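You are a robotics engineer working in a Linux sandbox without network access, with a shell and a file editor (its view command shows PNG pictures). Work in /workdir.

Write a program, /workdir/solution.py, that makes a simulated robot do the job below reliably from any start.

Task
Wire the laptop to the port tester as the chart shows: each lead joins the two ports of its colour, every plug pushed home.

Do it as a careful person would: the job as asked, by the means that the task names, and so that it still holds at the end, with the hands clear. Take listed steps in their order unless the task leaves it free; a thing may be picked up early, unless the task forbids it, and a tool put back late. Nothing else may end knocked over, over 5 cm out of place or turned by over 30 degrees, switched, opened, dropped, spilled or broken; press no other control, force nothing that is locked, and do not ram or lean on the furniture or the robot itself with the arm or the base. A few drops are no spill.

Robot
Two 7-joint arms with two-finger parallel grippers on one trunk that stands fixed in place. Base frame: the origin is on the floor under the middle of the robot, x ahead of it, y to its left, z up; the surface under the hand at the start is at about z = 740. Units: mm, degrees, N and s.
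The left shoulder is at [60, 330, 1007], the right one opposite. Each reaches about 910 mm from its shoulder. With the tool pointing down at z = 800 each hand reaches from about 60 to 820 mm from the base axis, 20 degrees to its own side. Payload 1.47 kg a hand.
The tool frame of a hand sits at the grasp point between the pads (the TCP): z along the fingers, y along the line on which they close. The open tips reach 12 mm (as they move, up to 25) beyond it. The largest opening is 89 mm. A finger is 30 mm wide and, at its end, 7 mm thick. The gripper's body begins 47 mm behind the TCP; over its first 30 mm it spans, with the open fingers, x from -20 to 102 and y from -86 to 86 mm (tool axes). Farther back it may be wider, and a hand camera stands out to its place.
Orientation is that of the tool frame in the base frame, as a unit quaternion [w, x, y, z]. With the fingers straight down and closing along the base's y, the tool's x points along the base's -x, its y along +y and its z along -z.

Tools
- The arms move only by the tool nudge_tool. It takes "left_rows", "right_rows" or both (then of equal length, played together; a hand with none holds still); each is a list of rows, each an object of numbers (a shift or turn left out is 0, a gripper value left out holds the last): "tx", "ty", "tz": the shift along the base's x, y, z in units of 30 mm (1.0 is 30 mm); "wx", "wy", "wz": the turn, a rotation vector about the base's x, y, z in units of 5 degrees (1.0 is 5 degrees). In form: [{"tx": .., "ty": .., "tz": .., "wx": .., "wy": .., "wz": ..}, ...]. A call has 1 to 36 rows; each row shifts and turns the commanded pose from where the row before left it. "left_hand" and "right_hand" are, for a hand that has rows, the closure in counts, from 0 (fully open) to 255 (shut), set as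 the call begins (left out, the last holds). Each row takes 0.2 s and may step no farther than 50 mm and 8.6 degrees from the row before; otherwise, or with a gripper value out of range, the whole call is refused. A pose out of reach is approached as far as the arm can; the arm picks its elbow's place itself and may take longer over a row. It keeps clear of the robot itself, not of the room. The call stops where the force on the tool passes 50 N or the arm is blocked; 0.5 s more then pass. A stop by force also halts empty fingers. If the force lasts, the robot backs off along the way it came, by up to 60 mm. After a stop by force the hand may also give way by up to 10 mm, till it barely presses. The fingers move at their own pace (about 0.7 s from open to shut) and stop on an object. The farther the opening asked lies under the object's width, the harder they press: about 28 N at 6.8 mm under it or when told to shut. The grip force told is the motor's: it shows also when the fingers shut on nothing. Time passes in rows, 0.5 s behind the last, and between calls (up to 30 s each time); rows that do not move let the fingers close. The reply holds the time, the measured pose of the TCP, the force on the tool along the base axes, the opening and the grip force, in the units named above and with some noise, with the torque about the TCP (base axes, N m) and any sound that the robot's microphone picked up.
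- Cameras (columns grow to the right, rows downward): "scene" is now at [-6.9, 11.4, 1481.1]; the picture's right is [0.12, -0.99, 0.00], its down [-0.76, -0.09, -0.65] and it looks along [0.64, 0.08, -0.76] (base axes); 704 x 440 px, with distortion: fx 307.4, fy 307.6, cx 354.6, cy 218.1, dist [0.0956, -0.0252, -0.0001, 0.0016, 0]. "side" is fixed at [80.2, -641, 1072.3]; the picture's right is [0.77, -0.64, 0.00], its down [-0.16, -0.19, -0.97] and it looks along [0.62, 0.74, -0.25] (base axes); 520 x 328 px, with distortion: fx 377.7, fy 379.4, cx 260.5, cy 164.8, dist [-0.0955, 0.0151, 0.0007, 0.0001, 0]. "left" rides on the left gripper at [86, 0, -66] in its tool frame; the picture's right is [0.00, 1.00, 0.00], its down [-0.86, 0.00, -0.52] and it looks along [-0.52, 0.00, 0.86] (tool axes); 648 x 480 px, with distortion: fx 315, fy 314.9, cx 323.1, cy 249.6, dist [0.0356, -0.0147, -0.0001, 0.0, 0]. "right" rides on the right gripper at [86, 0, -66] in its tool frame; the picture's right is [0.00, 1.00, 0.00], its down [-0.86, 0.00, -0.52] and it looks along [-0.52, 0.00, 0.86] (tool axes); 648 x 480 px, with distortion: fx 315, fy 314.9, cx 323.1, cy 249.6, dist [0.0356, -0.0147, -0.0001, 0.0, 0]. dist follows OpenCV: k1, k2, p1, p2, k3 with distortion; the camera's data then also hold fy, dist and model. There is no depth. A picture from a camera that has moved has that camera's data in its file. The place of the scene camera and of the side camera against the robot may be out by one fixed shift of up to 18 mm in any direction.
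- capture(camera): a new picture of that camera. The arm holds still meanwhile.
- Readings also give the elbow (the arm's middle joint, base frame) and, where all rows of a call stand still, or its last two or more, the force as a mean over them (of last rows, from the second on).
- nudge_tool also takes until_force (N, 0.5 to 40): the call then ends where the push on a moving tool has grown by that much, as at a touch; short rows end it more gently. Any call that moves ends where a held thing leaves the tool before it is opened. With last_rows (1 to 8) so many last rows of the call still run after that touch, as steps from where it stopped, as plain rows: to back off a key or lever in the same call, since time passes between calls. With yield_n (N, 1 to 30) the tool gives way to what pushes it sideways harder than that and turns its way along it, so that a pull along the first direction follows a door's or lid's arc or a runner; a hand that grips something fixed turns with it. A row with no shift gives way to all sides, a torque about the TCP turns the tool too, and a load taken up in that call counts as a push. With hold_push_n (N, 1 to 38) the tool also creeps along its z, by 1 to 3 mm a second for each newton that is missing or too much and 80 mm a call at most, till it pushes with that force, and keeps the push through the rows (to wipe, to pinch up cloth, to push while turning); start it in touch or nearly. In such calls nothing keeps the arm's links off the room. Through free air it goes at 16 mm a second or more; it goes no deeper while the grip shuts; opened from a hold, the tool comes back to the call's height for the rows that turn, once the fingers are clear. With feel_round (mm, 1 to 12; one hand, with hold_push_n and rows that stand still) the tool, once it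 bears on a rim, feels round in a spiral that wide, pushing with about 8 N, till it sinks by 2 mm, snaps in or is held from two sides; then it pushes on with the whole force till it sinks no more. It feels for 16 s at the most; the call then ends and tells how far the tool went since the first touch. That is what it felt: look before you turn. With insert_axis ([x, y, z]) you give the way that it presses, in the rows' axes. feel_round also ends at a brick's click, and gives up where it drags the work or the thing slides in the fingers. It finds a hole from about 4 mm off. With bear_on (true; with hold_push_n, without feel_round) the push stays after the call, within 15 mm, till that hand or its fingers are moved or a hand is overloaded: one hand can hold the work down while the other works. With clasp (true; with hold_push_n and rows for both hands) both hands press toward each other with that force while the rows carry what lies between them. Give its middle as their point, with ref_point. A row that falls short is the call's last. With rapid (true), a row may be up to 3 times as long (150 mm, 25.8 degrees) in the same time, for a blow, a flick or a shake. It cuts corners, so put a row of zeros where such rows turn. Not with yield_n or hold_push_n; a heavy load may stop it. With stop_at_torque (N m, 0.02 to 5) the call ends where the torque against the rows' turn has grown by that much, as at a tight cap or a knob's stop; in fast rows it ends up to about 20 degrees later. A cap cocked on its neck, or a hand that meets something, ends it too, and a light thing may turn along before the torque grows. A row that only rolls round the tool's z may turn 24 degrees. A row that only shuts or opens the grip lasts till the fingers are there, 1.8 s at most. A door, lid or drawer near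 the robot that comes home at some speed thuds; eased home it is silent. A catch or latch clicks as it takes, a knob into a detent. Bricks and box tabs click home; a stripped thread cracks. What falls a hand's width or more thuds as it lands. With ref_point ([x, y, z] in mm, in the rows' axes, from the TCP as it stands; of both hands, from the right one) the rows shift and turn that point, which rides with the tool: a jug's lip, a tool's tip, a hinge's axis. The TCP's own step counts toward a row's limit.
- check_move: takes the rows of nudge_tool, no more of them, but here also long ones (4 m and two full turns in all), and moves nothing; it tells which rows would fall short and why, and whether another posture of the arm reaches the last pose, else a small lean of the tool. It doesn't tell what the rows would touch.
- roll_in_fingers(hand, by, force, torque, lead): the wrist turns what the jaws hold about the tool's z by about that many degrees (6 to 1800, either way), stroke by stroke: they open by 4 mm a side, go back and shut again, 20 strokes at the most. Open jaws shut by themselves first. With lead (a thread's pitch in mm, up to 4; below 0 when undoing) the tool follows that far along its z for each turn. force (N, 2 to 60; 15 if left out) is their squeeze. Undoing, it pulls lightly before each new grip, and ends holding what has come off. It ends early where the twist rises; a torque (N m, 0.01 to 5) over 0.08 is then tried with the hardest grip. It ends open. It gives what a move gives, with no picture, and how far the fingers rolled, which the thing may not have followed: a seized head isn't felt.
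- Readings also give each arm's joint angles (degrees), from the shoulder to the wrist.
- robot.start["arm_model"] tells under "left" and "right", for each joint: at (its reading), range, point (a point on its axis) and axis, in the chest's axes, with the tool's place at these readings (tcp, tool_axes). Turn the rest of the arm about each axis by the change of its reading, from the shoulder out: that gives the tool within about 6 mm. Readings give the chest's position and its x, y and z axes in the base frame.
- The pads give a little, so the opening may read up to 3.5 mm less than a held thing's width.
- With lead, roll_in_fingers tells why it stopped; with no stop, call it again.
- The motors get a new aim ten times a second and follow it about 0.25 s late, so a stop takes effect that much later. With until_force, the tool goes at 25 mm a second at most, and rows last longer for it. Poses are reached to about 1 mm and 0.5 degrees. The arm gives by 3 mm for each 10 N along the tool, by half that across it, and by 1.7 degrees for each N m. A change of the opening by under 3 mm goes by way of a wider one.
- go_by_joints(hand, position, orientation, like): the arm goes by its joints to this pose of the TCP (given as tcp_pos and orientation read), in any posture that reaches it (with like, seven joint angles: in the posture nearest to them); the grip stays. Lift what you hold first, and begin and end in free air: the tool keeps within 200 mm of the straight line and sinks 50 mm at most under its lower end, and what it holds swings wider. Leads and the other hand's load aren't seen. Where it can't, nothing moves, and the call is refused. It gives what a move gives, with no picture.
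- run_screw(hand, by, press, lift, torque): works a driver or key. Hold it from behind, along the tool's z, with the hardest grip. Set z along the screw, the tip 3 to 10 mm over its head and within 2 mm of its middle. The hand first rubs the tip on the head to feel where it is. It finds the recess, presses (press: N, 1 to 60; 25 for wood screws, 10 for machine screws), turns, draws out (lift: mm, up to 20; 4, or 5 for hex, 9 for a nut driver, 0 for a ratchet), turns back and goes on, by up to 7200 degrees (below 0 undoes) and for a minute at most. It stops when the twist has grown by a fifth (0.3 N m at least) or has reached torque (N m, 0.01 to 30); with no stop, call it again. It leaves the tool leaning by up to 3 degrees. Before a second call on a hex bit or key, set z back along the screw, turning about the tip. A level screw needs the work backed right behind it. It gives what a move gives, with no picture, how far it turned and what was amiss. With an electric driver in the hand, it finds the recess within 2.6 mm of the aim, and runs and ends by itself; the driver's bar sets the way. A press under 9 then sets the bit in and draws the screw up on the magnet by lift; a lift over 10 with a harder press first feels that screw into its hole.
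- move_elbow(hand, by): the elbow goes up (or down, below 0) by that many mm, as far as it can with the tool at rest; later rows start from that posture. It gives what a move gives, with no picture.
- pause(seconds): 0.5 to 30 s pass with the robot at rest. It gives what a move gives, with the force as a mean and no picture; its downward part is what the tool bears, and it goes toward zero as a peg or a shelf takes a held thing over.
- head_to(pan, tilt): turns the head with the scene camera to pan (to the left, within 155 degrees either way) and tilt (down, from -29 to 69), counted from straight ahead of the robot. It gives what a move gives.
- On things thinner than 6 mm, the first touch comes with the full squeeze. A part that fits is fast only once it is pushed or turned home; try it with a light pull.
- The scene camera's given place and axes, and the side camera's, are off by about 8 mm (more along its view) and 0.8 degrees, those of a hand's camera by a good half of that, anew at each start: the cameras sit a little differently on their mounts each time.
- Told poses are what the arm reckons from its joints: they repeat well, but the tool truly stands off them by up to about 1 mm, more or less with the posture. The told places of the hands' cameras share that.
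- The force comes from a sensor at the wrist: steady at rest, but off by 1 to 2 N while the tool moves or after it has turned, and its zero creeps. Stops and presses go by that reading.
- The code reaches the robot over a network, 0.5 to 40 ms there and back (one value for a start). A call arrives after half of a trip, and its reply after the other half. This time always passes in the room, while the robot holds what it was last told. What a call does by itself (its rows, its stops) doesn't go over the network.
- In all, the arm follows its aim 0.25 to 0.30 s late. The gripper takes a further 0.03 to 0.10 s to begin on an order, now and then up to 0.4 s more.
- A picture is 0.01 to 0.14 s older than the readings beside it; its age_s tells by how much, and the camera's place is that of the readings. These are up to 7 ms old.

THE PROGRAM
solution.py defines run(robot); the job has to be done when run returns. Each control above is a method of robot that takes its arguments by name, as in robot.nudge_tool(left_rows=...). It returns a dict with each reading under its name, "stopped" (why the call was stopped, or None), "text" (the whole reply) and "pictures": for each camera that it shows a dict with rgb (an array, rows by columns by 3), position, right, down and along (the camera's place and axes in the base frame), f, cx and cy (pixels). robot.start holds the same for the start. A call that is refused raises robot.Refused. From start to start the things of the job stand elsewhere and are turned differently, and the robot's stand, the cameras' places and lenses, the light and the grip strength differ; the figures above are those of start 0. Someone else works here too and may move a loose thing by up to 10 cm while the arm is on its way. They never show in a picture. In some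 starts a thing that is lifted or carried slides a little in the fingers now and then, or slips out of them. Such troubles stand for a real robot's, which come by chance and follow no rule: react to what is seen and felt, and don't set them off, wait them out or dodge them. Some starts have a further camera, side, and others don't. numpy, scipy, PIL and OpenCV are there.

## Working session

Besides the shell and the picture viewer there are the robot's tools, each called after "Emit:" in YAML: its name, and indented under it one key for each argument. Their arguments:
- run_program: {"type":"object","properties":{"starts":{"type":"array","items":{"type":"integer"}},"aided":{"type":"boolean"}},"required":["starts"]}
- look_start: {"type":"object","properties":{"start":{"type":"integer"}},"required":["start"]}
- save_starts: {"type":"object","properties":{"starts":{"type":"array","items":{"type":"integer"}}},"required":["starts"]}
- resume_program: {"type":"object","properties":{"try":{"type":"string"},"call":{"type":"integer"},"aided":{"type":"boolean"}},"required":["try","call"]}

Start 0 reads:
clock: 0.0
left_tcp_pos: [403.9, 226.2, 1082.0]
left_orientation: [0.001, 0.0, 1.0, 0.0]
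left_contact_force: [0.0, 0.0, 0.0]
left_moment: [0.0, 0.0, 0.0]
left_grip_width: 88.9
left_grip_force: 0.1
left_joint angles: [83.9, -40.0, -46.4, 119.0, -27.8, 90.8, -135.4]
left_elbow: [81.0, 494.2, 1255.0]
right_tcp_pos: [455.7, -81.3, 1021.7]
right_orientation: [0.0, 0.0, 1.0, 0.0]
right_contact_force: [0.0, 0.0, 0.0]
right_moment: [0.0, 0.0, 0.0]
right_grip_width: 88.9
right_grip_force: 0.0
right_joint angles: [26.7, -2.1, 5.3, 110.3, 0.2, 71.8, -148.0]
right_elbow: [95.0, -307.1, 1302.0]
chest position: [0.0, -0.0, 1007.0]
chest axes: [[1.0, -0.0002, 0.0], [0.0002, 1.0, 0.0], [0.0, 0.0, 1.0]]
head pan, tilt: [6.9, 49.6]
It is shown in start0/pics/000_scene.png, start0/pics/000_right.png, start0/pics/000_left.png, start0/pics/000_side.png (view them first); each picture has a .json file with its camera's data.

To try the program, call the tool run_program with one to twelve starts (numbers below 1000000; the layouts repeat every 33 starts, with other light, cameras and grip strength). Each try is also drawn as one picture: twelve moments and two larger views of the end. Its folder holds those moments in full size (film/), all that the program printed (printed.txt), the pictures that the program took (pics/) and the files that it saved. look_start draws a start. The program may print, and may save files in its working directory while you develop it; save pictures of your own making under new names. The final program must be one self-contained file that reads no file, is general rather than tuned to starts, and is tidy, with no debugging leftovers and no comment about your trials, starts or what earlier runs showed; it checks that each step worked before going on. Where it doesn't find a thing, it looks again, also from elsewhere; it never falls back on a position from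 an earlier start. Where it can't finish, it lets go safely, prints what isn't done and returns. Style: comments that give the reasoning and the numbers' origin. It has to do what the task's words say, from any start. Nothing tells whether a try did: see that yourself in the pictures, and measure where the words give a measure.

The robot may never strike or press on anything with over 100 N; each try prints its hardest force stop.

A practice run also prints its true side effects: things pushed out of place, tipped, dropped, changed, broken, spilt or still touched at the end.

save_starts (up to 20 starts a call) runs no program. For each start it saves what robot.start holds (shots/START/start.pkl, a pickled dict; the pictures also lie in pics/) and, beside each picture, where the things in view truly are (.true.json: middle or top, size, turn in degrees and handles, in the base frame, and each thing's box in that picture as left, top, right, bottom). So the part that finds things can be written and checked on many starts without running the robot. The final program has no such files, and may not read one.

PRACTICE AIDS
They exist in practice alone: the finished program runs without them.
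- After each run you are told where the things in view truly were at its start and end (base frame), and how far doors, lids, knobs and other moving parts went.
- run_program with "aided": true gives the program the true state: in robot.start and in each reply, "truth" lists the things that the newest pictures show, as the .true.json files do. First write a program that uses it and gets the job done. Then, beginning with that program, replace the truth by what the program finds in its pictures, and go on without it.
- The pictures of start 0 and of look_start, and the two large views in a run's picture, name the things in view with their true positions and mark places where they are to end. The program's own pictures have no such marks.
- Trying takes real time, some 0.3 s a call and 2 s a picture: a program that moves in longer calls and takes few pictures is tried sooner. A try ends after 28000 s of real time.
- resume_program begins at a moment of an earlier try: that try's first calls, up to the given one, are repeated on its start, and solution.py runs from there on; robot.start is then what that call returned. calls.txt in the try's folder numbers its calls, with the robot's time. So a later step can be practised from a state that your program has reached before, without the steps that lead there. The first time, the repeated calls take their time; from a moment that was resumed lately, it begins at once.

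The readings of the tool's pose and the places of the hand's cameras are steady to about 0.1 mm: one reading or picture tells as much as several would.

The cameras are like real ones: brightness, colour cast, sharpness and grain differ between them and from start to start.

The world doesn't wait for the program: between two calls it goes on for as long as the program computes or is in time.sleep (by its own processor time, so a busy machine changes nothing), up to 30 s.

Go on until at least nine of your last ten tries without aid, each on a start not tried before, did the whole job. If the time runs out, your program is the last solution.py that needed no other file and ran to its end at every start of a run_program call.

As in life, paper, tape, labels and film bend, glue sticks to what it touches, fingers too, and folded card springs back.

```bash
cd /workdir; ls -laR . | head -50; for f in start0/pics/*.json; do echo $f; cat $f; echo; done; nproc; free -g; python3 -c "import cv2, scipy, numpy; print(cv2.__version__, scipy.__version__, numpy.__version__)"
```

```text
.:
total 16
drwxr-xr-x  4 agent agent 4096 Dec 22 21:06 .
drwxr-xr-x 22 root  root  4096 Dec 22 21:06 ..
drwxr-xr-x  2 agent agent 4096 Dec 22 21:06 pics
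drwxr-xr-x  3 agent agent 4096 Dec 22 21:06 start0

./pics:
total 8
drwxr-xr-x 2 agent agent 4096 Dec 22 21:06 .
drwxr-xr-x 4 agent agent 4096 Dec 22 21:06 ..

./start0:
total 12
drwxr-xr-x 3 agent agent 4096 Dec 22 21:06 .
drwxr-xr-x 4 agent agent 4096 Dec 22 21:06 ..
drwxr-xr-x 2 agent agent 4096 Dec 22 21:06 pics

./start0/pics:
total 1460
drwxr-xr-x 2 agent agent   4096 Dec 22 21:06 .
drwxr-xr-x 3 agent agent   4096 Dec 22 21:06 ..
-rw-r--r-- 1 agent agent    267 Jan  1  1970 000_left.json
-rw-r--r-- 1 agent agent 415291 Jan  1  1970 000_left.png
-rw-r--r-- 1 agent agent    269 Jan  1  1970 000_right.json
-rw-r--r-- 1 agent agent 421198 Jan  1  1970 000_right.png
-rw-r--r-- 1 agent agent    273 Jan  1  1970 000_scene.json
-rw-r--r-- 1 agent agent 397117 Jan  1  1970 000_scene.png
-rw-r--r-- 1 agent agent    273 Jan  1  1970 000_side.json
-rw-r--r-- 1 agent agent 230588 Jan  1  1970 000_side.png
start0/pics/000_left.json
{"position": [317.7, 227.1, 1147.2], "right": [-0.0022, 1.0, -0.0001], "down": [0.8545, 0.002, 0.5195], "along": [0.5195, 0.001, -0.8545], "f": 315.0, "cx": 323.1, "cy": 249.6, "fy": 314.9, "dist": [0.0356, -0.0147, -0.0001, 0.0, 0], "model": "radial", "age_s": 0.05}
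start0/pics/000_right.json
{"position": [370.0, -81.4, 1088.6], "right": [-0.0009, 1.0, 0.0002], "down": [0.8555, 0.0007, 0.5178], "along": [0.5178, 0.0006, -0.8555], "f": 315.0, "cx": 323.1, "cy": 249.6, "fy": 314.9, "dist": [0.0356, -0.0147, -0.0001, 0.0, 0], "model": "radial", "age_s": 0.043}
start0/pics/000_scene.json
{"position": [-6.9, 11.4, 1481.1], "right": [0.1195, -0.9928, 0.0], "down": [-0.7557, -0.0909, -0.6485], "along": [0.6439, 0.0775, -0.7612], "f": 307.4, "cx": 354.6, "cy": 218.1, "fy": 307.6, "dist": [0.0956, -0.0252, -0.0001, 0.0016, 0], "model": "radial", "age_s": 0.045}
start0/pics/000_side.json
{"position": [80.2, -641.0, 1072.3], "right": [0.7679, -0.6406, 0.0], "down": [-0.162, -0.1942, -0.9675], "along": [0.6198, 0.7429, -0.2529], "f": 377.7, "cx": 260.5, "cy": 164.8, "fy": 379.4, "dist": [-0.0955, 0.0151, 0.0007, 0.0001, 0], "model": "radial", "age_s": 0.032}
2
               total        used        free      shared  buff/cache   available
Mem:               3           0           3           0           0           3
Swap:              0           0           0
4.12.0 1.16.1 2.3.5
```

View /workdir/start0/pics/000_scene.png

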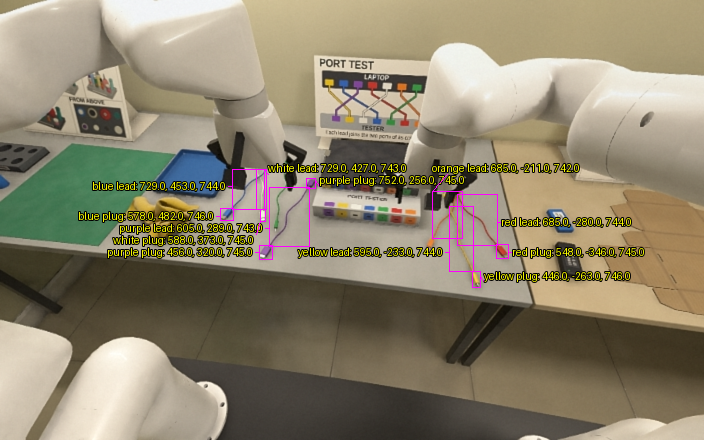

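View /workdir/start0/pics/000_right.png

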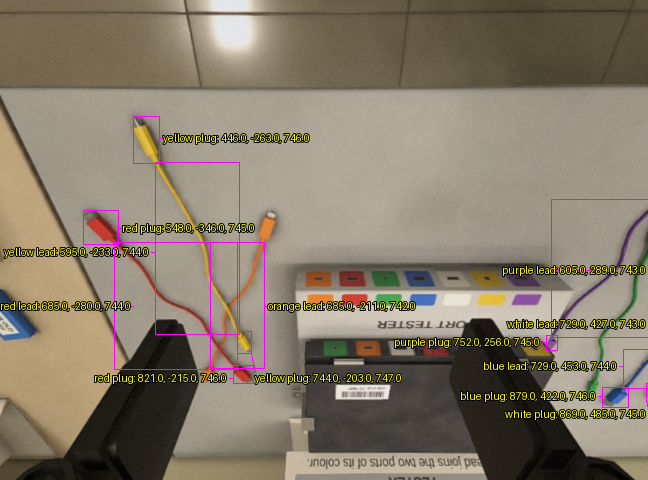

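View /workdir/start0/pics/000_left.png

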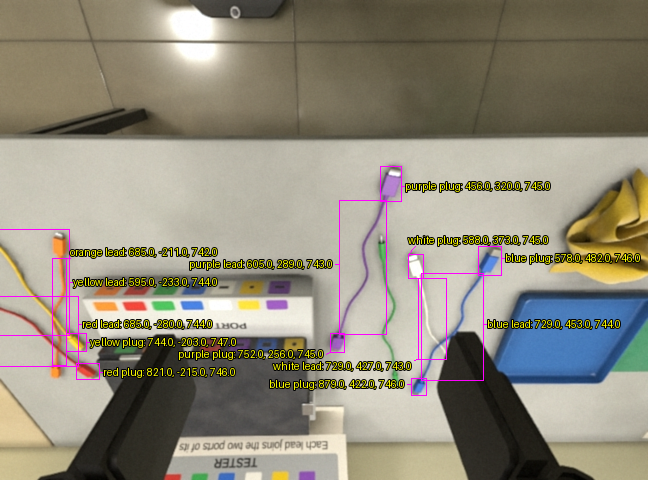

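View /workdir/start0/pics/000_side.png

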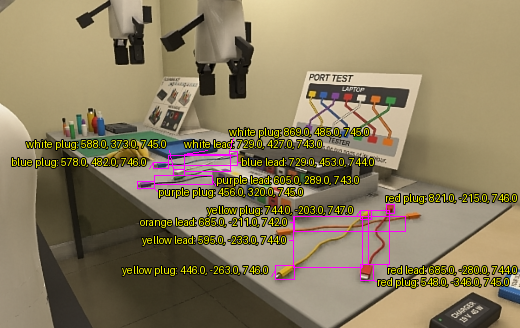

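Emit:
save_starts:
  starts: [0,1,2,3,4,5,6,7,8,9,10,11,12,13,14,15,16,17,18,19]

```text
shots/0: start.pkl, pics/000_scene.true.json, pics/000_right.true.json, pics/000_left.true.json, pics/000_side.true.json
shots/1: start.pkl, pics/000_scene.true.json, pics/000_right.true.json, pics/000_left.true.json, pics/000_side.true.json
shots/2: start.pkl, pics/000_scene.true.json, pics/000_right.true.json, pics/000_left.true.json, pics/000_side.true.json
shots/3: start.pkl, pics/000_scene.true.json, pics/000_right.true.json, pics/000_left.true.json, pics/000_side.true.json
shots/4: start.pkl, pics/000_scene.true.json, pics/000_right.true.json, pics/000_left.true.json, pics/000_side.true.json
shots/5: start.pkl, pics/000_scene.true.json, pics/000_right.true.json, pics/000_left.true.json, pics/000_side.true.json
shots/6: start.pkl, pics/000_scene.true.json, pics/000_right.true.json, pics/000_left.true.json, pics/000_side.true.json
shots/7: start.pkl, pics/000_scene.true.json, pics/000_right.true.json, pics/000_left.true.json, pics/000_side.true.json
shots/8: start.pkl, pics/000_scene.true.json, pics/000_right.true.json, pics/000_left.true.json, pics/000_side.true.json
shots/9: start.pkl, pics/000_scene.true.json, pics/000_right.true.json, pics/000_left.true.json, pics/000_side.true.json
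shots/10: start.pkl, pics/000_scene.true.json, pics/000_right.true.json, pics/000_left.true.json, pics/000_side.true.json
shots/11: start.pkl, pics/000_scene.true.json, pics/000_right.true.json, pics/000_left.true.json, pics/000_side.true.json
shots/12: start.pkl, pics/000_scene.true.json, pics/000_right.true.json, pics/000_left.true.json, pics/000_side.true.json
shots/13: start.pkl, pics/000_scene.true.json, pics/000_right.true.json, pics/000_left.true.json, pics/000_side.true.json
shots/14: start.pkl, pics/000_scene.true.json, pics/000_right.true.json, pics/000_left.true.json, pics/000_side.true.json
shots/15: start.pkl, pics/000_scene.true.json, pics/000_right.true.json, pics/000_left.true.json, pics/000_side.true.json
shots/16: start.pkl, pics/000_scene.true.json, pics/000_right.true.json, pics/000_left.true.json, pics/000_side.true.json
shots/17: start.pkl, pics/000_scene.true.json, pics/000_right.true.json, pics/000_left.true.json, pics/000_side.true.json
shots/18: start.pkl, pics/000_scene.true.json, pics/000_right.true.json, pics/000_left.true.json, pics/000_side.true.json
shots/19: start.pkl, pics/000_scene.true.json, pics/000_right.true.json, pics/000_left.true.json, pics/000_side.true.json
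```

Emit:
look_start:
  start: 1

```text
clock: 0.0
left_tcp_pos: [366.8, 137.4, 1097.9]
left_orientation: [0.0, 0.001, 1.0, 0.0]
left_contact_force: [0.0, 0.0, 0.0]
left_moment: [0.0, 0.0, 0.0]
left_grip_width: 88.8
left_grip_force: 0.1
left_joint angles: [61.0, -24.4, -22.3, 117.1, -9.1, 85.7, -138.8]
left_elbow: [40.1, 406.9, 1294.0]
right_tcp_pos: [414.1, -207.1, 1041.4]
right_orientation: [0.001, 0.001, 1.0, 0.001]
right_contact_force: [0.0, 0.0, 0.0]
right_moment: [0.0, 0.0, 0.0]
right_grip_width: 88.8
right_grip_force: 0.0
right_joint angles: [80.0, -33.5, -47.4, 123.8, -24.3, 81.0, -138.2]
right_elbow: [75.0, -466.8, 1271.1]
chest position: [-0.1, 0.0, 1006.8]
chest axes: [[1.0, -0.0002, 0.0], [0.0002, 1.0, 0.0], [0.0, 0.0, 1.0]]
head pan, tilt: [-7.5, 49.5]
pictures: runs/002_start1/pics/000_scene.png, runs/002_start1/pics/000_right.png, runs/002_start1/pics/000_left.png, runs/002_start1/pics/000_side.png
```

```bash
cd /workdir; ls shots/0/pics; cat shots/0/pics/000_right.true.json; echo; python3 -c "
import pickle
d=pickle.load(open('shots/0/start.pkl','rb'))
for k,v in d.items():
    if k=='pictures':
        for c,p in v.items(): print(c,{a:(b if a!='rgb' else b.shape) for a,b in p.items()})
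    else: print(k,v)
"
```

```text
000_left.json
000_left.png
000_left.true.json
000_right.json
000_right.png
000_right.true.json
000_scene.json
000_scene.png
000_scene.true.json
000_side.json
000_side.png
000_side.true.json
{"time_s": 0.0, "things": [{"name": "yellow lead", "centre": [595.0, -233.0, 744.0], "corners": [[724.0, -207.0, 747.0], [724.0, -207.0, 747.0], [466.0, -259.0, 746.0], [466.0, -259.0, 746.0]], "top_z": 748.0, "box": [155, 162, 239, 334]}, {"name": "yellow plug", "centre": [744.0, -203.0, 747.0], "size": [12.0, 12.0, 46.0], "yaw": -78.0, "tilt": 88, "foot_top_z": [738.0, 755.0], "box": [237, 331, 251, 353]}, {"name": "yellow plug", "centre": [446.0, -263.0, 746.0], "size": [12.0, 12.0, 46.0], "yaw": -79.0, "tilt": 90, "foot_top_z": [738.0, 754.0], "box": [133, 116, 159, 163]}, {"name": "blue lead", "centre": [729.0, 453.0, 744.0], "corners": [[857.0, 426.0, 746.0], [600.0, 478.0, 747.0], [600.0, 478.0, 747.0], [857.0, 426.0, 746.0]], "top_z": 747.0, "box": [623, 349, 661, 388]}, {"name": "blue plug", "centre": [879.0, 422.0, 746.0], "size": [15.0, 13.0, 49.0], "yaw": -101.0, "tilt": 90, "foot_top_z": [740.0, 753.0], "box": [602, 387, 628, 407]}, {"name": "blue plug", "centre": [578.0, 482.0, 746.0], "size": [15.0, 13.0, 49.0], "yaw": -101.0, "tilt": 90, "foot_top_z": [740.0, 753.0]}, {"name": "purple lead", "centre": [605.0, 289.0, 743.0], "corners": [[732.0, 260.0, 745.0], [476.0, 315.0, 745.0], [476.0, 315.0, 745.0], [732.0, 260.0, 745.0]], "top_z": 746.0, "box": [551, 199, 661, 337]}, {"name": "purple plug", "centre": [752.0, 256.0, 745.0], "size": [20.0, 11.0, 45.0], "yaw": -102.0, "tilt": 90, "foot_top_z": [740.0, 751.0], "box": [546, 335, 557, 350]}, {"name": "purple plug", "centre": [456.0, 320.0, 745.0], "size": [20.0, 11.0, 45.0], "yaw": -102.0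, "tilt": 90, "foot_top_z": [740.0, 751.0]}, {"name": "red lead", "centre": [685.0, -280.0, 744.0], "corners": [[803.0, -224.0, 746.0], [803.0, -224.0, 746.0], [567.0, -337.0, 745.0], [567.0, -337.0, 745.0]], "top_z": 747.0, "box": [114, 242, 237, 369]}, {"name": "red plug", "centre": [821.0, -215.0, 746.0], "size": [16.0, 10.0, 45.0], "yaw": -64.0, "tilt": 87, "foot_top_z": [740.0, 752.0], "box": [233, 365, 253, 383]}, {"name": "red plug", "centre": [548.0, -346.0, 745.0], "size": [16.0, 10.0, 45.0], "yaw": -64.0, "tilt": 90, "foot_top_z": [740.0, 750.0], "box": [83, 210, 118, 244]}, {"name": "white lead", "centre": [729.0, 427.0, 743.0], "corners": [[850.0, 477.0, 745.0], [850.0, 477.0, 745.0], [607.0, 380.0, 745.0], [607.0, 380.0, 745.0]], "top_z": 745.0, "box": [655, 319, 661, 386]}, {"name": "white plug", "centre": [869.0, 485.0, 745.0], "size": [16.0, 10.0, 45.0], "yaw": -68.0, "tilt": 90, "foot_top_z": [740.0, 750.0], "box": [646, 383, 661, 401]}, {"name": "white plug", "centre": [588.0, 373.0, 745.0], "size": [16.0, 10.0, 45.0], "yaw": -68.0, "tilt": 90, "foot_top_z": [740.0, 750.0]}, {"name": "orange lead", "centre": [685.0, -211.0, 742.0], "corners": [[805.0, -265.0, 744.0], [566.0, -156.0, 744.0], [566.0, -156.0, 744.0], [805.0, -265.0, 744.0]], "top_z": 744.0, "box": [210, 242, 264, 368]}]}
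stopped None
text clock: 0.0
left_tcp_pos: [403.9, 226.2, 1082.0]
left_orientation: [0.001, 0.0, 1.0, 0.0]
left_contact_force: [0.0, 0.0, 0.0]
left_moment: [0.0, 0.0, 0.0]
left_grip_width: 88.9
left_grip_force: 0.1
left_joint angles: [83.9, -40.0, -46.4, 119.0, -27.8, 90.8, -135.4]
left_elbow: [81.0, 494.2, 1255.0]
right_tcp_pos: [455.7, -81.3, 1021.7]
right_orientation: [0.0, 0.0, 1.0, 0.0]
right_contact_force: [0.0, 0.0, 0.0]
right_moment: [0.0, 0.0, 0.0]
right_grip_width: 88.9
right_grip_force: 0.0
right_joint angles: [26.7, -2.1, 5.3, 110.3, 0.2, 71.8, -148.0]
right_elbow: [95.0, -307.1, 1302.0]
chest position: [0.0, -0.0, 1007.0]
chest axes: [[1.0, -0.0002, 0.0], [0.0002, 1.0, 0.0], [0.0, 0.0, 1.0]]
head pan, tilt: [6.9, 49.6]
clock 0.0
left_tcp_pos [403.9, 226.2, 1082.0]
left_orientation [0.001, 0.0, 1.0, 0.0]
left_contact_force [0.0, 0.0, 0.0]
left_moment [0.0, 0.0, 0.0]
left_grip_width 88.9
left_grip_force 0.1
left_joint angles [83.9, -40.0, -46.4, 119.0, -27.8, 90.8, -135.4]
left_elbow [81.0, 494.2, 1255.0]
right_tcp_pos [455.7, -81.3, 1021.7]
right_orientation [0.0, 0.0, 1.0, 0.0]
right_contact_force [0.0, 0.0, 0.0]
right_moment [0.0, 0.0, 0.0]
right_grip_width 88.9
right_grip_force 0.0
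right_joint angles [26.7, -2.1, 5.3, 110.3, 0.2, 71.8, -148.0]
right_elbow [95.0, -307.1, 1302.0]
chest position [0.0, -0.0, 1007.0]
chest axes [[1.0, -0.0002, 0.0], [0.0002, 1.0, 0.0], [0.0, 0.0, 1.0]]
head pan, tilt [6.9, 49.6]
scene {'position': array([  -6.9,   11.4, 1481.1]), 'right': array([ 0.1195, -0.9928,  0.    ]), 'down': array([-0.7557, -0.0909, -0.6485]), 'along': array([ 0.6439,  0.0775, -0.7612]), 'f': 307.4, 'cx': 354.6, 'cy': 218.1, 'fy': 307.6, 'dist': array([ 0.0956, -0.0252, -0.0001,  0.0016,  0.    ]), 'model': 'radial', 'age_s': 0.045, 'rgb': (440, 704, 3)}
right {'position': array([ 370. ,  -81.4, 1088.6]), 'right': array([-9.e-04,  1.e+00,  2.e-04]), 'down': array([8.555e-01, 7.000e-04, 5.178e-01]), 'along': array([ 5.178e-01,  6.000e-04, -8.555e-01]), 'f': 315.0, 'cx': 323.1, 'cy': 249.6, 'fy': 314.9, 'dist': array([ 0.0356, -0.0147, -0.0001,  0.    ,  0.    ]), 'model': 'radial', 'age_s': 0.043, 'rgb': (480, 648, 3)}
left {'position': array([ 317.7,  227.1, 1147.2]), 'right': array([-2.2e-03,  1.0e+00, -1.0e-04]), 'down': array([0.8545, 0.002 , 0.5195]), 'along': array([ 0.5195,  0.001 , -0.8545]), 'f': 315.0, 'cx': 323.1, 'cy': 249.6, 'fy': 314.9, 'dist': array([ 0.0356, -0.0147, -0.0001,  0.    ,  0.    ]), 'model': 'radial', 'age_s': 0.05, 'rgb': (480, 648, 3)}
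side {'position': array([  80.2, -641. , 1072.3]), 'right': array([ 0.7679, -0.6406,  0.    ]), 'down': array([-0.162 , -0.1942, -0.9675]), 'along': array([ 0.6198,  0.7429, -0.2529]), 'f': 377.7, 'cx': 260.5, 'cy': 164.8, 'fy': 379.4, 'dist': array([-0.0955,  0.0151,  0.0007,  0.0001,  0.    ]), 'model': 'radial', 'age_s': 0.032, 'rgb': (328, 520, 3)}
arm_model {'left': {'at': [83.88, -39.98, -46.39, 119.03, -27.8, 90.8, -135.36], 'range': [[-175.0, 175.0], [-116.0, 118.0], [-175.0, 175.0], [-3.0, 181.0], [-175.0, 175.0], [-95.0, 178.0], [-175.0, 175.0]], 'point': [[60.0, 330.0, 0.0], [60.0, 330.0, 0.0], [39.9, 517.2, 224.5], [80.7, 493.6, 247.8], [349.1, 279.7, 321.7], [349.1, 279.7, 321.7], [403.4, 226.3, 224.9]], 'axis': [[0.0, 0.0, -1.0], [0.9943, 0.1067, 0.0], [0.0685, -0.6388, -0.7663], [0.6266, 0.6252, -0.4652], [-0.712, 0.702, -0.0157], [0.702, 0.7121, 0.0013], [-0.0021, 0.0002, 1.0]], 'slides': [False, False, False, False, False, False, False], 'tcp': [403.8, 226.2, 75.1], 'tool_axes': [[-1.0, -0.0009, -0.0021], [-0.0009, 1.0, -0.0002], [0.0021, -0.0002, -1.0]]}, 'right': {'at': [26.72, -2.1, 5.33, 110.25, 0.21, 71.83, -147.99], 'range': [[-175.0, 175.0], [-116.0, 118.0], [-175.0, 175.0], [-3.0, 181.0], [-175.0, 175.0], [-95.0, 178.0], [-175.0, 175.0]], 'point': [[60.0, -330.0, 0.0], [60.0, -330.0, 0.0], [50.4, -334.8, 292.8], [94.9, -307.0, 294.7], [391.2, -121.5, 261.6], [391.2, -121.5, 261.6], [455.7, -81.3, 164.6]], 'axis': [[0.0, 0.0, 1.0], [-0.4497, 0.8932, 0.0], [-0.0328, -0.0165, 0.9993], [-0.5307, 0.8475, -0.0034], [0.8059, 0.5034, -0.3116], [-0.5297, 0.8482, 0.0001], [0.0002, 0.0002, -1.0]], 'slides': [False, False, False, False, False, False, False], 'tcp': [455.7, -81.2, 14.8], 'tool_axes': [[-1.0, 0.0004, -0.0002], [0.0004, 1.0, 0.0002], [0.0002, 0.0002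, -1.0]]}}
```

Emit:
save_starts:
  starts: [20,21,22,23,24,25,26,27,28,29,30,31,32]

```text
shots/20: start.pkl, pics/000_scene.true.json, pics/000_right.true.json, pics/000_left.true.json, pics/000_side.true.json
shots/21: start.pkl, pics/000_scene.true.json, pics/000_right.true.json, pics/000_left.true.json, pics/000_side.true.json
shots/22: start.pkl, pics/000_scene.true.json, pics/000_right.true.json, pics/000_left.true.json, pics/000_side.true.json
shots/23: start.pkl, pics/000_scene.true.json, pics/000_right.true.json, pics/000_left.true.json, pics/000_side.true.json
shots/24: start.pkl, pics/000_scene.true.json, pics/000_right.true.json, pics/000_left.true.json, pics/000_side.true.json
shots/25: start.pkl, pics/000_scene.true.json, pics/000_right.true.json, pics/000_left.true.json, pics/000_side.true.json
shots/26: start.pkl, pics/000_scene.true.json, pics/000_right.true.json, pics/000_left.true.json, pics/000_side.true.json
shots/27: start.pkl, pics/000_scene.true.json, pics/000_right.true.json, pics/000_left.true.json, pics/000_side.true.json
shots/28: start.pkl, pics/000_scene.true.json, pics/000_right.true.json, pics/000_left.true.json, pics/000_side.true.json
shots/29: start.pkl, pics/000_scene.true.json, pics/000_right.true.json, pics/000_left.true.json, pics/000_side.true.json
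shots/30: start.pkl, pics/000_scene.true.json, pics/000_right.true.json, pics/000_left.true.json, pics/000_side.true.json
shots/31: start.pkl, pics/000_scene.true.json, pics/000_right.true.json, pics/000_left.true.json, pics/000_side.true.json
shots/32: start.pkl, pics/000_scene.true.json, pics/000_right.true.json, pics/000_left.true.json, pics/000_side.true.json
```

```bash
cd /workdir; mkdir -p dev view; cat > dev/lay.py <<'E'
import json,glob,pickle,numpy as np,cv2
for s in range(33):
    T={}
    for f in glob.glob(f'shots/{s}/pics/*.true.json'):
        for t in json.load(open(f))['things']:
            T[(t['name'],tuple(t.get('centre',t.get('top',[0]))))]=t
    print('==',s)
    for k in sorted(T):
        t=T[k]
        if 'lead' in k[0]: continue
        print('  ',k,t.get('size'),t.get('yaw'),t.get('tilt'),t.get('foot_top_z'))
    print('   leads',sorted(k[0] for k in T if 'lead' in k[0]))
ims=[]
for s in range(33):
    d=pickle.load(open(f'shots/{s}/start.pkl','rb'))
    im=d['pictures']['scene']['rgb'][:,:,::-1].copy()
    print(s,{c:(p['rgb'].shape,p['f']) for c,p in d['pictures'].items()},d['chest position'])
    cv2.putText(im,str(s),(10,30),0,1,(0,0,255),2)
    ims.append(cv2.resize(im,(704,440)))
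for i in range(0,33,6):
    g=ims[i:i+6]
    while len(g)<6: g.append(g[0]*0)
    cv2.imwrite(f'view/sc{i//6}.png',np.vstack([np.hstack(g[j:j+2]) for j in (0,2,4)]))
E
python3 dev/lay.py > dev/lay.txt; head -120 dev/lay.txt; tail -33 dev/lay.txt
```

```text
== 0
   ('blue plug', (578.0, 482.0, 746.0)) [15.0, 13.0, 49.0] -101.0 90 [740.0, 753.0]
   ('blue plug', (879.0, 422.0, 746.0)) [15.0, 13.0, 49.0] -101.0 90 [740.0, 753.0]
   ('purple plug', (456.0, 320.0, 745.0)) [20.0, 11.0, 45.0] -102.0 90 [740.0, 751.0]
   ('purple plug', (752.0, 256.0, 745.0)) [20.0, 11.0, 45.0] -102.0 90 [740.0, 751.0]
   ('red plug', (548.0, -346.0, 745.0)) [16.0, 10.0, 45.0] -64.0 90 [740.0, 750.0]
   ('red plug', (821.0, -215.0, 746.0)) [16.0, 10.0, 45.0] -64.0 87 [740.0, 752.0]
   ('white plug', (588.0, 373.0, 745.0)) [16.0, 10.0, 45.0] -68.0 90 [740.0, 750.0]
   ('white plug', (869.0, 485.0, 745.0)) [16.0, 10.0, 45.0] -68.0 90 [740.0, 750.0]
   ('yellow plug', (446.0, -263.0, 746.0)) [12.0, 12.0, 46.0] -79.0 90 [738.0, 754.0]
   ('yellow plug', (744.0, -203.0, 747.0)) [12.0, 12.0, 46.0] -78.0 88 [738.0, 755.0]
   leads ['blue lead', 'orange lead', 'purple lead', 'red lead', 'white lead', 'yellow lead']
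== 1
   ('blue plug', (606.0, 322.0, 746.0)) [15.0, 13.0, 49.0] -90.0 90 [740.0, 753.0]
   ('blue plug', (913.0, 319.0, 746.0)) [15.0, 13.0, 49.0] -90.0 90 [740.0, 753.0]
   ('purple plug', (456.0, 173.0, 745.0)) [20.0, 11.0, 45.0] -95.0 90 [740.0, 751.0]
   ('purple plug', (758.0, 147.0, 745.0)) [20.0, 11.0, 45.0] -95.0 90 [740.0, 751.0]
   ('red plug', (518.0, -487.0, 745.0)) [16.0, 10.0, 45.0] -86.0 90 [740.0, 750.0]
   ('red plug', (820.0, -467.0, 745.0)) [16.0, 10.0, 45.0] -86.0 90 [740.0, 750.0]
   ('white plug', (527.0, 264.0, 745.0)) [16.0, 10.0, 45.0] -88.0 90 [740.0, 750.0]
   ('white plug', (830.0, 277.0, 745.0)) [16.0, 10.0, 45.0] -88.0 90 [740.0, 750.0]
   ('yellow plug', (564.0, -366.0, 746.0)) [12.0, 12.0, 46.0] -84.0 90 [740.0, 752.0]
   ('yellow plug', (866.0, -337.0, 746.0)) [12.0, 12.0, 46.0] -84.0 90 [740.0, 752.0]
   leads ['blue lead', 'orange lead', 'purple lead', 'red lead', 'white lead', 'yellow lead']
== 2
   ('blue plug', (536.0, 346.0, 746.0)) [15.0, 13.0, 49.0] -89.0 90 [740.0, 753.0]
   ('blue plug', (843.0, 351.0, 746.0)) [15.0, 13.0, 49.0] -89.0 90 [740.0, 753.0]
   ('purple plug', (501.0, 69.0, 745.0)) [20.0, 11.0, 45.0] -83.0 90 [740.0, 751.0]
   ('purple plug', (801.0, 107.0, 745.0)) [20.0, 11.0, 45.0] -83.0 90 [740.0, 751.0]
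   ('red plug', (457.0, -482.0, 745.0)) [16.0, 10.0, 45.0] -91.0 90 [740.0, 750.0]
   ('red plug', (760.0, -488.0, 745.0)) [16.0, 10.0, 45.0] -91.0 90 [740.0, 750.0]
   ('white plug', (556.0, 225.0, 745.0)) [16.0, 10.0, 45.0] -78.0 90 [740.0, 750.0]
   ('white plug', (852.0, 289.0, 745.0)) [16.0, 10.0, 45.0] -78.0 90 [740.0, 750.0]
   ('yellow plug', (531.0, -390.0, 746.0)) [12.0, 12.0, 46.0] -98.0 90 [740.0, 752.0]
   ('yellow plug', (832.0, -431.0, 746.0)) [12.0, 12.0, 46.0] -98.0 90 [740.0, 752.0]
   leads ['blue lead', 'orange lead', 'purple lead', 'red lead', 'white lead', 'yellow lead']
== 3
   ('blue plug', (563.0, 377.0, 746.0)) [15.0, 13.0, 49.0] -104.0 90 [740.0, 753.0]
   ('blue plug', (861.0, 301.0, 746.0)) [15.0, 13.0, 49.0] -104.0 90 [740.0, 753.0]
   ('purple plug', (493.0, 101.0, 745.0)) [20.0, 11.0, 45.0] -86.0 90 [740.0, 751.0]
   ('purple plug', (795.0, 112.0, 745.0)) [20.0, 11.0, 45.0] -87.0 90 [740.0, 751.0]
   ('red plug', (583.0, -461.0, 745.0)) [16.0, 10.0, 45.0] -77.0 90 [740.0, 750.0]
   ('red plug', (879.0, -394.0, 745.0)) [16.0, 10.0, 45.0] -77.0 90 [740.0, 750.0]
   ('white plug', (581.0, 243.0, 745.0)) [16.0, 10.0, 45.0] -90.0 90 [740.0, 750.0]
   ('white plug', (884.0, 243.0, 745.0)) [16.0, 10.0, 45.0] -90.0 90 [740.0, 750.0]
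   ('yellow plug', (498.0, -427.0, 746.0)) [12.0, 12.0, 46.0] -76.0 90 [740.0, 752.0]
   ('yellow plug', (793.0, -354.0, 746.0)) [12.0, 12.0, 46.0] -76.0 90 [740.0, 752.0]
   leads ['blue lead', 'orange lead', 'purple lead', 'red lead', 'white lead', 'yellow lead']
== 4
   ('blue plug', (470.0, 299.0, 746.0)) [15.0, 13.0, 49.0] -94.0 90 [740.0, 753.0]
   ('blue plug', (776.0, 278.0, 746.0)) [15.0, 13.0, 49.0] -94.0 90 [740.0, 753.0]
   ('purple plug', (449.0, 157.0, 745.0)) [20.0, 11.0, 45.0] -91.0 90 [740.0, 751.0]
   ('purple plug', (744.0, 110.0, 746.0)) [20.0, 11.0, 45.0] -110.0 88 [740.0, 752.0]
   ('red plug', (501.0, -419.0, 745.0)) [16.0, 10.0, 45.0] -87.0 90 [740.0, 750.0]
   ('red plug', (804.0, -404.0, 745.0)) [16.0, 10.0, 45.0] -87.0 90 [740.0, 750.0]
   ('white plug', (559.0, 94.0, 745.0)) [16.0, 10.0, 45.0] -74.0 90 [740.0, 750.0]
   ('white plug', (849.0, 179.0, 745.0)) [16.0, 10.0, 45.0] -77.0 90 [740.0, 750.0]
   ('yellow plug', (479.0, -272.0, 746.0)) [12.0, 12.0, 46.0] -104.0 90 [739.0, 753.0]
   ('yellow plug', (769.0, -356.0, 746.0)) [12.0, 12.0, 46.0] -101.0 90 [738.0, 753.0]
   leads ['blue lead', 'orange lead', 'purple lead', 'red lead', 'white lead', 'yellow lead']
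== 5
   ('blue plug', (542.0, 402.0, 747.0)) [15.0, 13.0, 49.0] -79.0 90 [740.0, 753.0]
   ('blue plug', (843.0, 461.0, 746.0)) [15.0, 13.0, 49.0] -78.0 90 [740.0, 753.0]
   ('purple plug', (464.0, 222.0, 745.0)) [20.0, 11.0, 45.0] -84.0 90 [740.0, 751.0]
   ('purple plug', (765.0, 257.0, 745.0)) [20.0, 11.0, 45.0] -84.0 90 [740.0, 751.0]
   ('red plug', (568.0, -341.0, 745.0)) [16.0, 10.0, 45.0] -68.0 90 [740.0, 750.0]
   ('red plug', (848.0, -226.0, 745.0)) [16.0, 10.0, 45.0] -68.0 90 [740.0, 750.0]
   ('white plug', (491.0, 473.0, 745.0)) [16.0, 10.0, 45.0] -102.0 90 [740.0, 750.0]
   ('white plug', (786.0, 401.0, 745.0)) [16.0, 10.0, 45.0] -100.0 90 [740.0, 750.0]
   ('yellow plug', (598.0, -278.0, 746.0)) [12.0, 12.0, 46.0] -100.0 90 [738.0, 754.0]
   ('yellow plug', (900.0, -314.0, 746.0)) [12.0, 12.0, 46.0] -97.0 90 [739.0, 753.0]
   leads ['blue lead', 'orange lead', 'purple lead', 'red lead', 'white lead', 'yellow lead']
== 6
   ('blue plug', (569.0, 257.0, 746.0)) [15.0, 13.0, 49.0] -91.0 90 [740.0, 753.0]
   ('blue plug', (876.0, 251.0, 746.0)) [15.0, 13.0, 49.0] -91.0 90 [740.0, 753.0]
   ('purple plug', (455.0, 218.0, 745.0)) [20.0, 11.0, 45.0] -94.0 90 [740.0, 751.0]
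   ('purple plug', (757.0, 195.0, 745.0)) [20.0, 11.0, 45.0] -94.0 90 [740.0, 751.0]
   ('red plug', (454.0, -396.0, 745.0)) [16.0, 10.0, 45.0] -88.0 90 [740.0, 750.0]
   ('red plug', (757.0, -383.0, 745.0)) [16.0, 10.0, 45.0] -88.0 90 [740.0, 750.0]
   ('white plug', (501.0, 413.0, 745.0)) [16.0, 10.0, 45.0] -113.0 90 [740.0, 750.0]
   ('white plug', (779.0, 293.0, 745.0)) [16.0, 10.0, 45.0] -113.0 90 [740.0, 750.0]
   ('yellow plug', (523.0, -325.0, 746.0)) [12.0, 12.0, 46.0] -86.0 90 [740.0, 752.0]
   ('yellow plug', (826.0, -306.0, 746.0)) [12.0, 12.0, 46.0] -86.0 90 [740.0, 752.0]
   leads ['blue lead', 'orange lead', 'purple lead', 'red lead', 'white lead', 'yellow lead']
== 7
   ('blue plug', (526.0, 525.0, 746.0)) [15.0, 13.0, 49.0] -108.0 90 [740.0, 753.0]
   ('blue plug', (818.0, 431.0, 746.0)) [15.0, 13.0, 49.0] -108.0 90 [740.0, 753.0]
   ('purple plug', (512.0, 227.0, 745.0)) [20.0, 11.0, 45.0] -86.0 90 [740.0, 751.0]
   ('purple plug', (814.0, 250.0, 745.0)) [20.0, 11.0, 45.0] -86.0 90 [740.0, 751.0]
   ('red plug', (583.0, -358.0, 745.0)) [16.0, 10.0, 45.0] -92.0 90 [740.0, 750.0]
   ('red plug', (886.0, -367.0, 745.0)) [16.0, 10.0, 45.0] -92.0 90 [740.0, 750.0]
   ('white plug', (474.0, 346.0, 745.0)) [16.0, 10.0, 45.0] -87.0 90 [740.0, 750.0]
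   ('white plug', (776.0, 361.0, 745.0)) [16.0, 10.0, 45.0] -87.0 90 [740.0, 750.0]
   ('yellow plug', (543.0, -125.0, 746.0)) [12.0, 12.0, 46.0] -102.0 90 [740.0, 752.0]
   ('yellow plug', (840.0, -188.0, 746.0)) [12.0, 12.0, 46.0] -102.0 90 [740.0, 752.0]
   leads ['blue lead', 'orange lead', 'purple lead', 'red lead', 'white lead', 'yellow lead']
== 8
   ('blue plug', (543.0, 488.0, 746.0)) [15.0, 13.0, 49.0] -92.0 90 [740.0, 753.0]
   ('blue plug', (850.0, 478.0, 746.0)) [15.0, 13.0, 49.0] -92.0 90 [740.0, 753.0]
   ('purple plug', (467.0, 246.0, 745.0)) [20.0, 11.0, 45.0] -75.0 90 [740.0, 751.0]
   ('purple plug', (760.0, 325.0, 745.0)) [20.0, 11.0, 45.0] -75.0 90 [740.0, 751.0]
   ('red plug', (585.0, -304.0, 745.0)) [16.0, 10.0, 45.0] -76.0 90 [740.0, 750.0]
   ('red plug', (878.0, -229.0, 745.0)) [16.0, 10.0, 45.0] -76.0 90 [740.0, 750.0]
   ('white plug', (497.0, 418.0, 745.0)) [16.0, 10.0, 45.0] -85.0 90 [740.0, 750.0]
   ('white plug', (799.0, 444.0, 745.0)) [16.0, 10.0, 45.0] -85.0 90 [740.0, 750.0]
   ('yellow plug', (514.0, -189.0, 746.0)) [12.0, 12.0, 46.0] -96.0 90 [740.0, 752.0]
   ('yellow plug', (816.0, -222.0, 746.0)) [12.0, 12.0, 46.0] -96.0 90 [740.0, 752.0]
   leads ['blue lead', 'orange lead', 'purple lead', 'red lead', 'white lead', 'yellow lead']
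== 9
   ('blue plug', (555.0, 425.0, 746.0)) [15.0, 13.0, 49.0] -98.0 90 [740.0, 753.0]
   ('blue plug', (860.0, 384.0, 746.0)) [15.0, 13.0, 49.0] -98.0 90 [740.0, 753.0]
   ('purple plug', (491.0, 192.0, 745.0)) [20.0, 11.0, 45.0] -75.0 90 [740.0, 751.0]
   ('purple plug', (784.0, 272.0, 745.0)) [20.0, 11.0, 45.0] -75.0 90 [740.0, 751.0]
   ('red plug', (466.0, -344.0, 745.0)) [16.0, 10.0, 45.0] -89.0 90 [740.0, 750.0]
   ('red plug', (759.0, -283.0, 745.0)) [16.0, 10.0, 45.0] -79.0 90 [740.0, 750.0]
   ('white plug', (455.0, 255.0, 745.0)) [16.0, 10.0, 45.0] -72.0 90 [740.0, 750.0]
   ('white plug', (743.0, 348.0, 745.0)) [16.0, 10.0, 45.0] -72.0 90 [740.0, 750.0]
   ('yellow plug', (498.0, -287.0, 746.0)) [12.0, 12.0, 46.0] -92.0 90 [740.0, 752.0]
   ('yellow plug', (796.0, -337.0, 746.0)) [12.0, 12.0, 46.0] -97.0 90 [740.0, 752.0]
   leads ['blue lead', 'orange lead', 'purple lead', 'red lead', 'white lead', 'yellow lead']
0 {'scene': ((440, 704, 3), 307.4), 'right': ((480, 648, 3), 315.0), 'left': ((480, 648, 3), 315.0), 'side': ((328, 520, 3), 377.7)} [0.0, -0.0, 1007.0]
1 {'scene': ((440, 704, 3), 352.4), 'right': ((480, 648, 3), 315.0), 'left': ((480, 648, 3), 315.0), 'side': ((328, 520, 3), 369.0)} [-0.1, 0.0, 1006.8]
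2 {'scene': ((440, 704, 3), 287.0), 'right': ((480, 648, 3), 315.0), 'left': ((480, 648, 3), 315.0), 'side': ((328, 520, 3), 346.6)} [-0.0, 0.0, 1006.9]
3 {'scene': ((440, 704, 3), 314.2), 'right': ((480, 648, 3), 315.0), 'left': ((480, 648, 3), 315.0), 'side': ((328, 520, 3), 345.5)} [-0.1, -0.0, 1006.9]
4 {'scene': ((440, 704, 3), 352.7), 'right': ((480, 648, 3), 315.0), 'left': ((480, 648, 3), 315.0), 'side': ((328, 520, 3), 345.2)} [0.1, 0.1, 1007.1]
5 {'scene': ((440, 704, 3), 347.8), 'right': ((480, 648, 3), 315.0), 'left': ((480, 648, 3), 315.0), 'side': ((328, 520, 3), 362.7)} [-0.1, -0.1, 1007.1]
6 {'scene': ((440, 704, 3), 335.1), 'right': ((480, 648, 3), 315.0), 'left': ((480, 648, 3), 315.0), 'side': ((328, 520, 3), 401.8)} [0.1, 0.1, 1006.8]
7 {'scene': ((440, 704, 3), 263.0), 'right': ((480, 648, 3), 315.0), 'left': ((480, 648, 3), 315.0), 'side': ((328, 520, 3), 401.8)} [-0.1, -0.0, 1007.1]
8 {'scene': ((440, 704, 3), 289.4), 'right': ((480, 648, 3), 315.0), 'left': ((480, 648, 3), 315.0), 'side': ((328, 520, 3), 401.8)} [0.1, 0.1, 1007.1]
9 {'scene': ((440, 704, 3), 303.5), 'right': ((480, 648, 3), 315.0), 'left': ((480, 648, 3), 315.0), 'side': ((328, 520, 3), 401.8)} [0.0, -0.0, 1007.3]
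10 {'scene': ((440, 704, 3), 301.1), 'right': ((480, 648, 3), 315.0), 'left': ((480, 648, 3), 315.0), 'side': ((328, 520, 3), 323.6)} [-0.1, -0.0, 1006.9]
11 {'scene': ((440, 704, 3), 324.3), 'right': ((480, 648, 3), 315.0), 'left': ((480, 648, 3), 315.0), 'side': ((328, 520, 3), 401.8)} [0.1, -0.1, 1007.2]
12 {'scene': ((440, 704, 3), 307.5), 'right': ((480, 648, 3), 315.0), 'left': ((480, 648, 3), 315.0), 'side': ((328, 520, 3), 345.6)} [-0.1, 0.0, 1007.0]
13 {'scene': ((440, 704, 3), 340.2), 'right': ((480, 648, 3), 315.0), 'left': ((480, 648, 3), 315.0), 'side': ((328, 520, 3), 310.4)} [0.1, 0.1, 1007.0]
14 {'scene': ((440, 704, 3), 327.5), 'right': ((480, 648, 3), 315.0), 'left': ((480, 648, 3), 315.0), 'side': ((328, 520, 3), 351.3)} [-0.0, 0.0, 1006.9]
15 {'scene': ((440, 704, 3), 303.3), 'right': ((480, 648, 3), 315.0), 'left': ((480, 648, 3), 315.0), 'side': ((328, 520, 3), 360.1)} [0.0, 0.1, 1007.0]
16 {'scene': ((440, 704, 3), 296.7), 'right': ((480, 648, 3), 315.0), 'left': ((480, 648, 3), 315.0), 'side': ((328, 520, 3), 392.8)} [-0.1, 0.1, 1007.1]
17 {'scene': ((440, 704, 3), 346.1), 'right': ((480, 648, 3), 315.0), 'left': ((480, 648, 3), 315.0), 'side': ((328, 520, 3), 358.6)} [-0.0, -0.1, 1007.2]
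18 {'scene': ((440, 704, 3), 265.7), 'right': ((480, 648, 3), 315.0), 'left': ((480, 648, 3), 315.0), 'side': ((328, 520, 3), 401.8)} [0.1, -0.0, 1007.0]
19 {'scene': ((440, 704, 3), 321.3), 'right': ((480, 648, 3), 315.0), 'left': ((480, 648, 3), 315.0), 'side': ((328, 520, 3), 373.3)} [0.0, 0.1, 1007.0]
20 {'scene': ((440, 704, 3), 286.9), 'right': ((480, 648, 3), 315.0), 'left': ((480, 648, 3), 315.0), 'side': ((328, 520, 3), 401.8)} [0.2, 0.1, 1006.8]
21 {'scene': ((440, 704, 3), 347.6), 'right': ((480, 648, 3), 315.0), 'left': ((480, 648, 3), 315.0), 'side': ((328, 520, 3), 390.1)} [-0.0, 0.0, 1007.1]
22 {'scene': ((440, 704, 3), 330.4), 'right': ((480, 648, 3), 315.0), 'left': ((480, 648, 3), 315.0), 'side': ((328, 520, 3), 375.0)} [-0.0, 0.2, 1007.1]
23 {'scene': ((440, 704, 3), 270.6), 'right': ((480, 648, 3), 315.0), 'left': ((480, 648, 3), 315.0), 'side': ((328, 520, 3), 401.8)} [0.1, 0.1, 1007.0]
24 {'scene': ((440, 704, 3), 320.9), 'right': ((480, 648, 3), 315.0), 'left': ((480, 648, 3), 315.0), 'side': ((328, 520, 3), 397.6)} [0.2, 0.0, 1007.0]
25 {'scene': ((440, 704, 3), 341.4), 'right': ((480, 648, 3), 315.0), 'left': ((480, 648, 3), 315.0), 'side': ((328, 520, 3), 333.5)} [0.0, 0.1, 1006.9]
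26 {'scene': ((440, 704, 3), 255.3), 'right': ((480, 648, 3), 315.0), 'left': ((480, 648, 3), 315.0), 'side': ((328, 520, 3), 372.8)} [0.1, -0.1, 1007.1]
27 {'scene': ((440, 704, 3), 261.9), 'right': ((480, 648, 3), 315.0), 'left': ((480, 648, 3), 315.0), 'side': ((328, 520, 3), 401.8)} [0.1, -0.0, 1006.9]
28 {'scene': ((440, 704, 3), 308.6), 'right': ((480, 648, 3), 315.0), 'left': ((480, 648, 3), 315.0), 'side': ((328, 520, 3), 379.7)} [-0.0, 0.1, 1007.1]
29 {'scene': ((440, 704, 3), 252.8), 'right': ((480, 648, 3), 315.0), 'left': ((480, 648, 3), 315.0), 'side': ((328, 520, 3), 329.5)} [-0.0, -0.1, 1007.1]
30 {'scene': ((440, 704, 3), 328.0), 'right': ((480, 648, 3), 315.0), 'left': ((480, 648, 3), 315.0), 'side': ((328, 520, 3), 383.1)} [0.0, -0.0, 1007.2]
31 {'scene': ((440, 704, 3), 284.9), 'right': ((480, 648, 3), 315.0), 'left': ((480, 648, 3), 315.0), 'side': ((328, 520, 3), 355.9)} [-0.0, -0.1, 1007.1]
32 {'scene': ((440, 704, 3), 294.3), 'right': ((480, 648, 3), 315.0), 'left': ((480, 648, 3), 315.0), 'side': ((328, 520, 3), 401.8)} [-0.1, 0.1, 1007.0]
```

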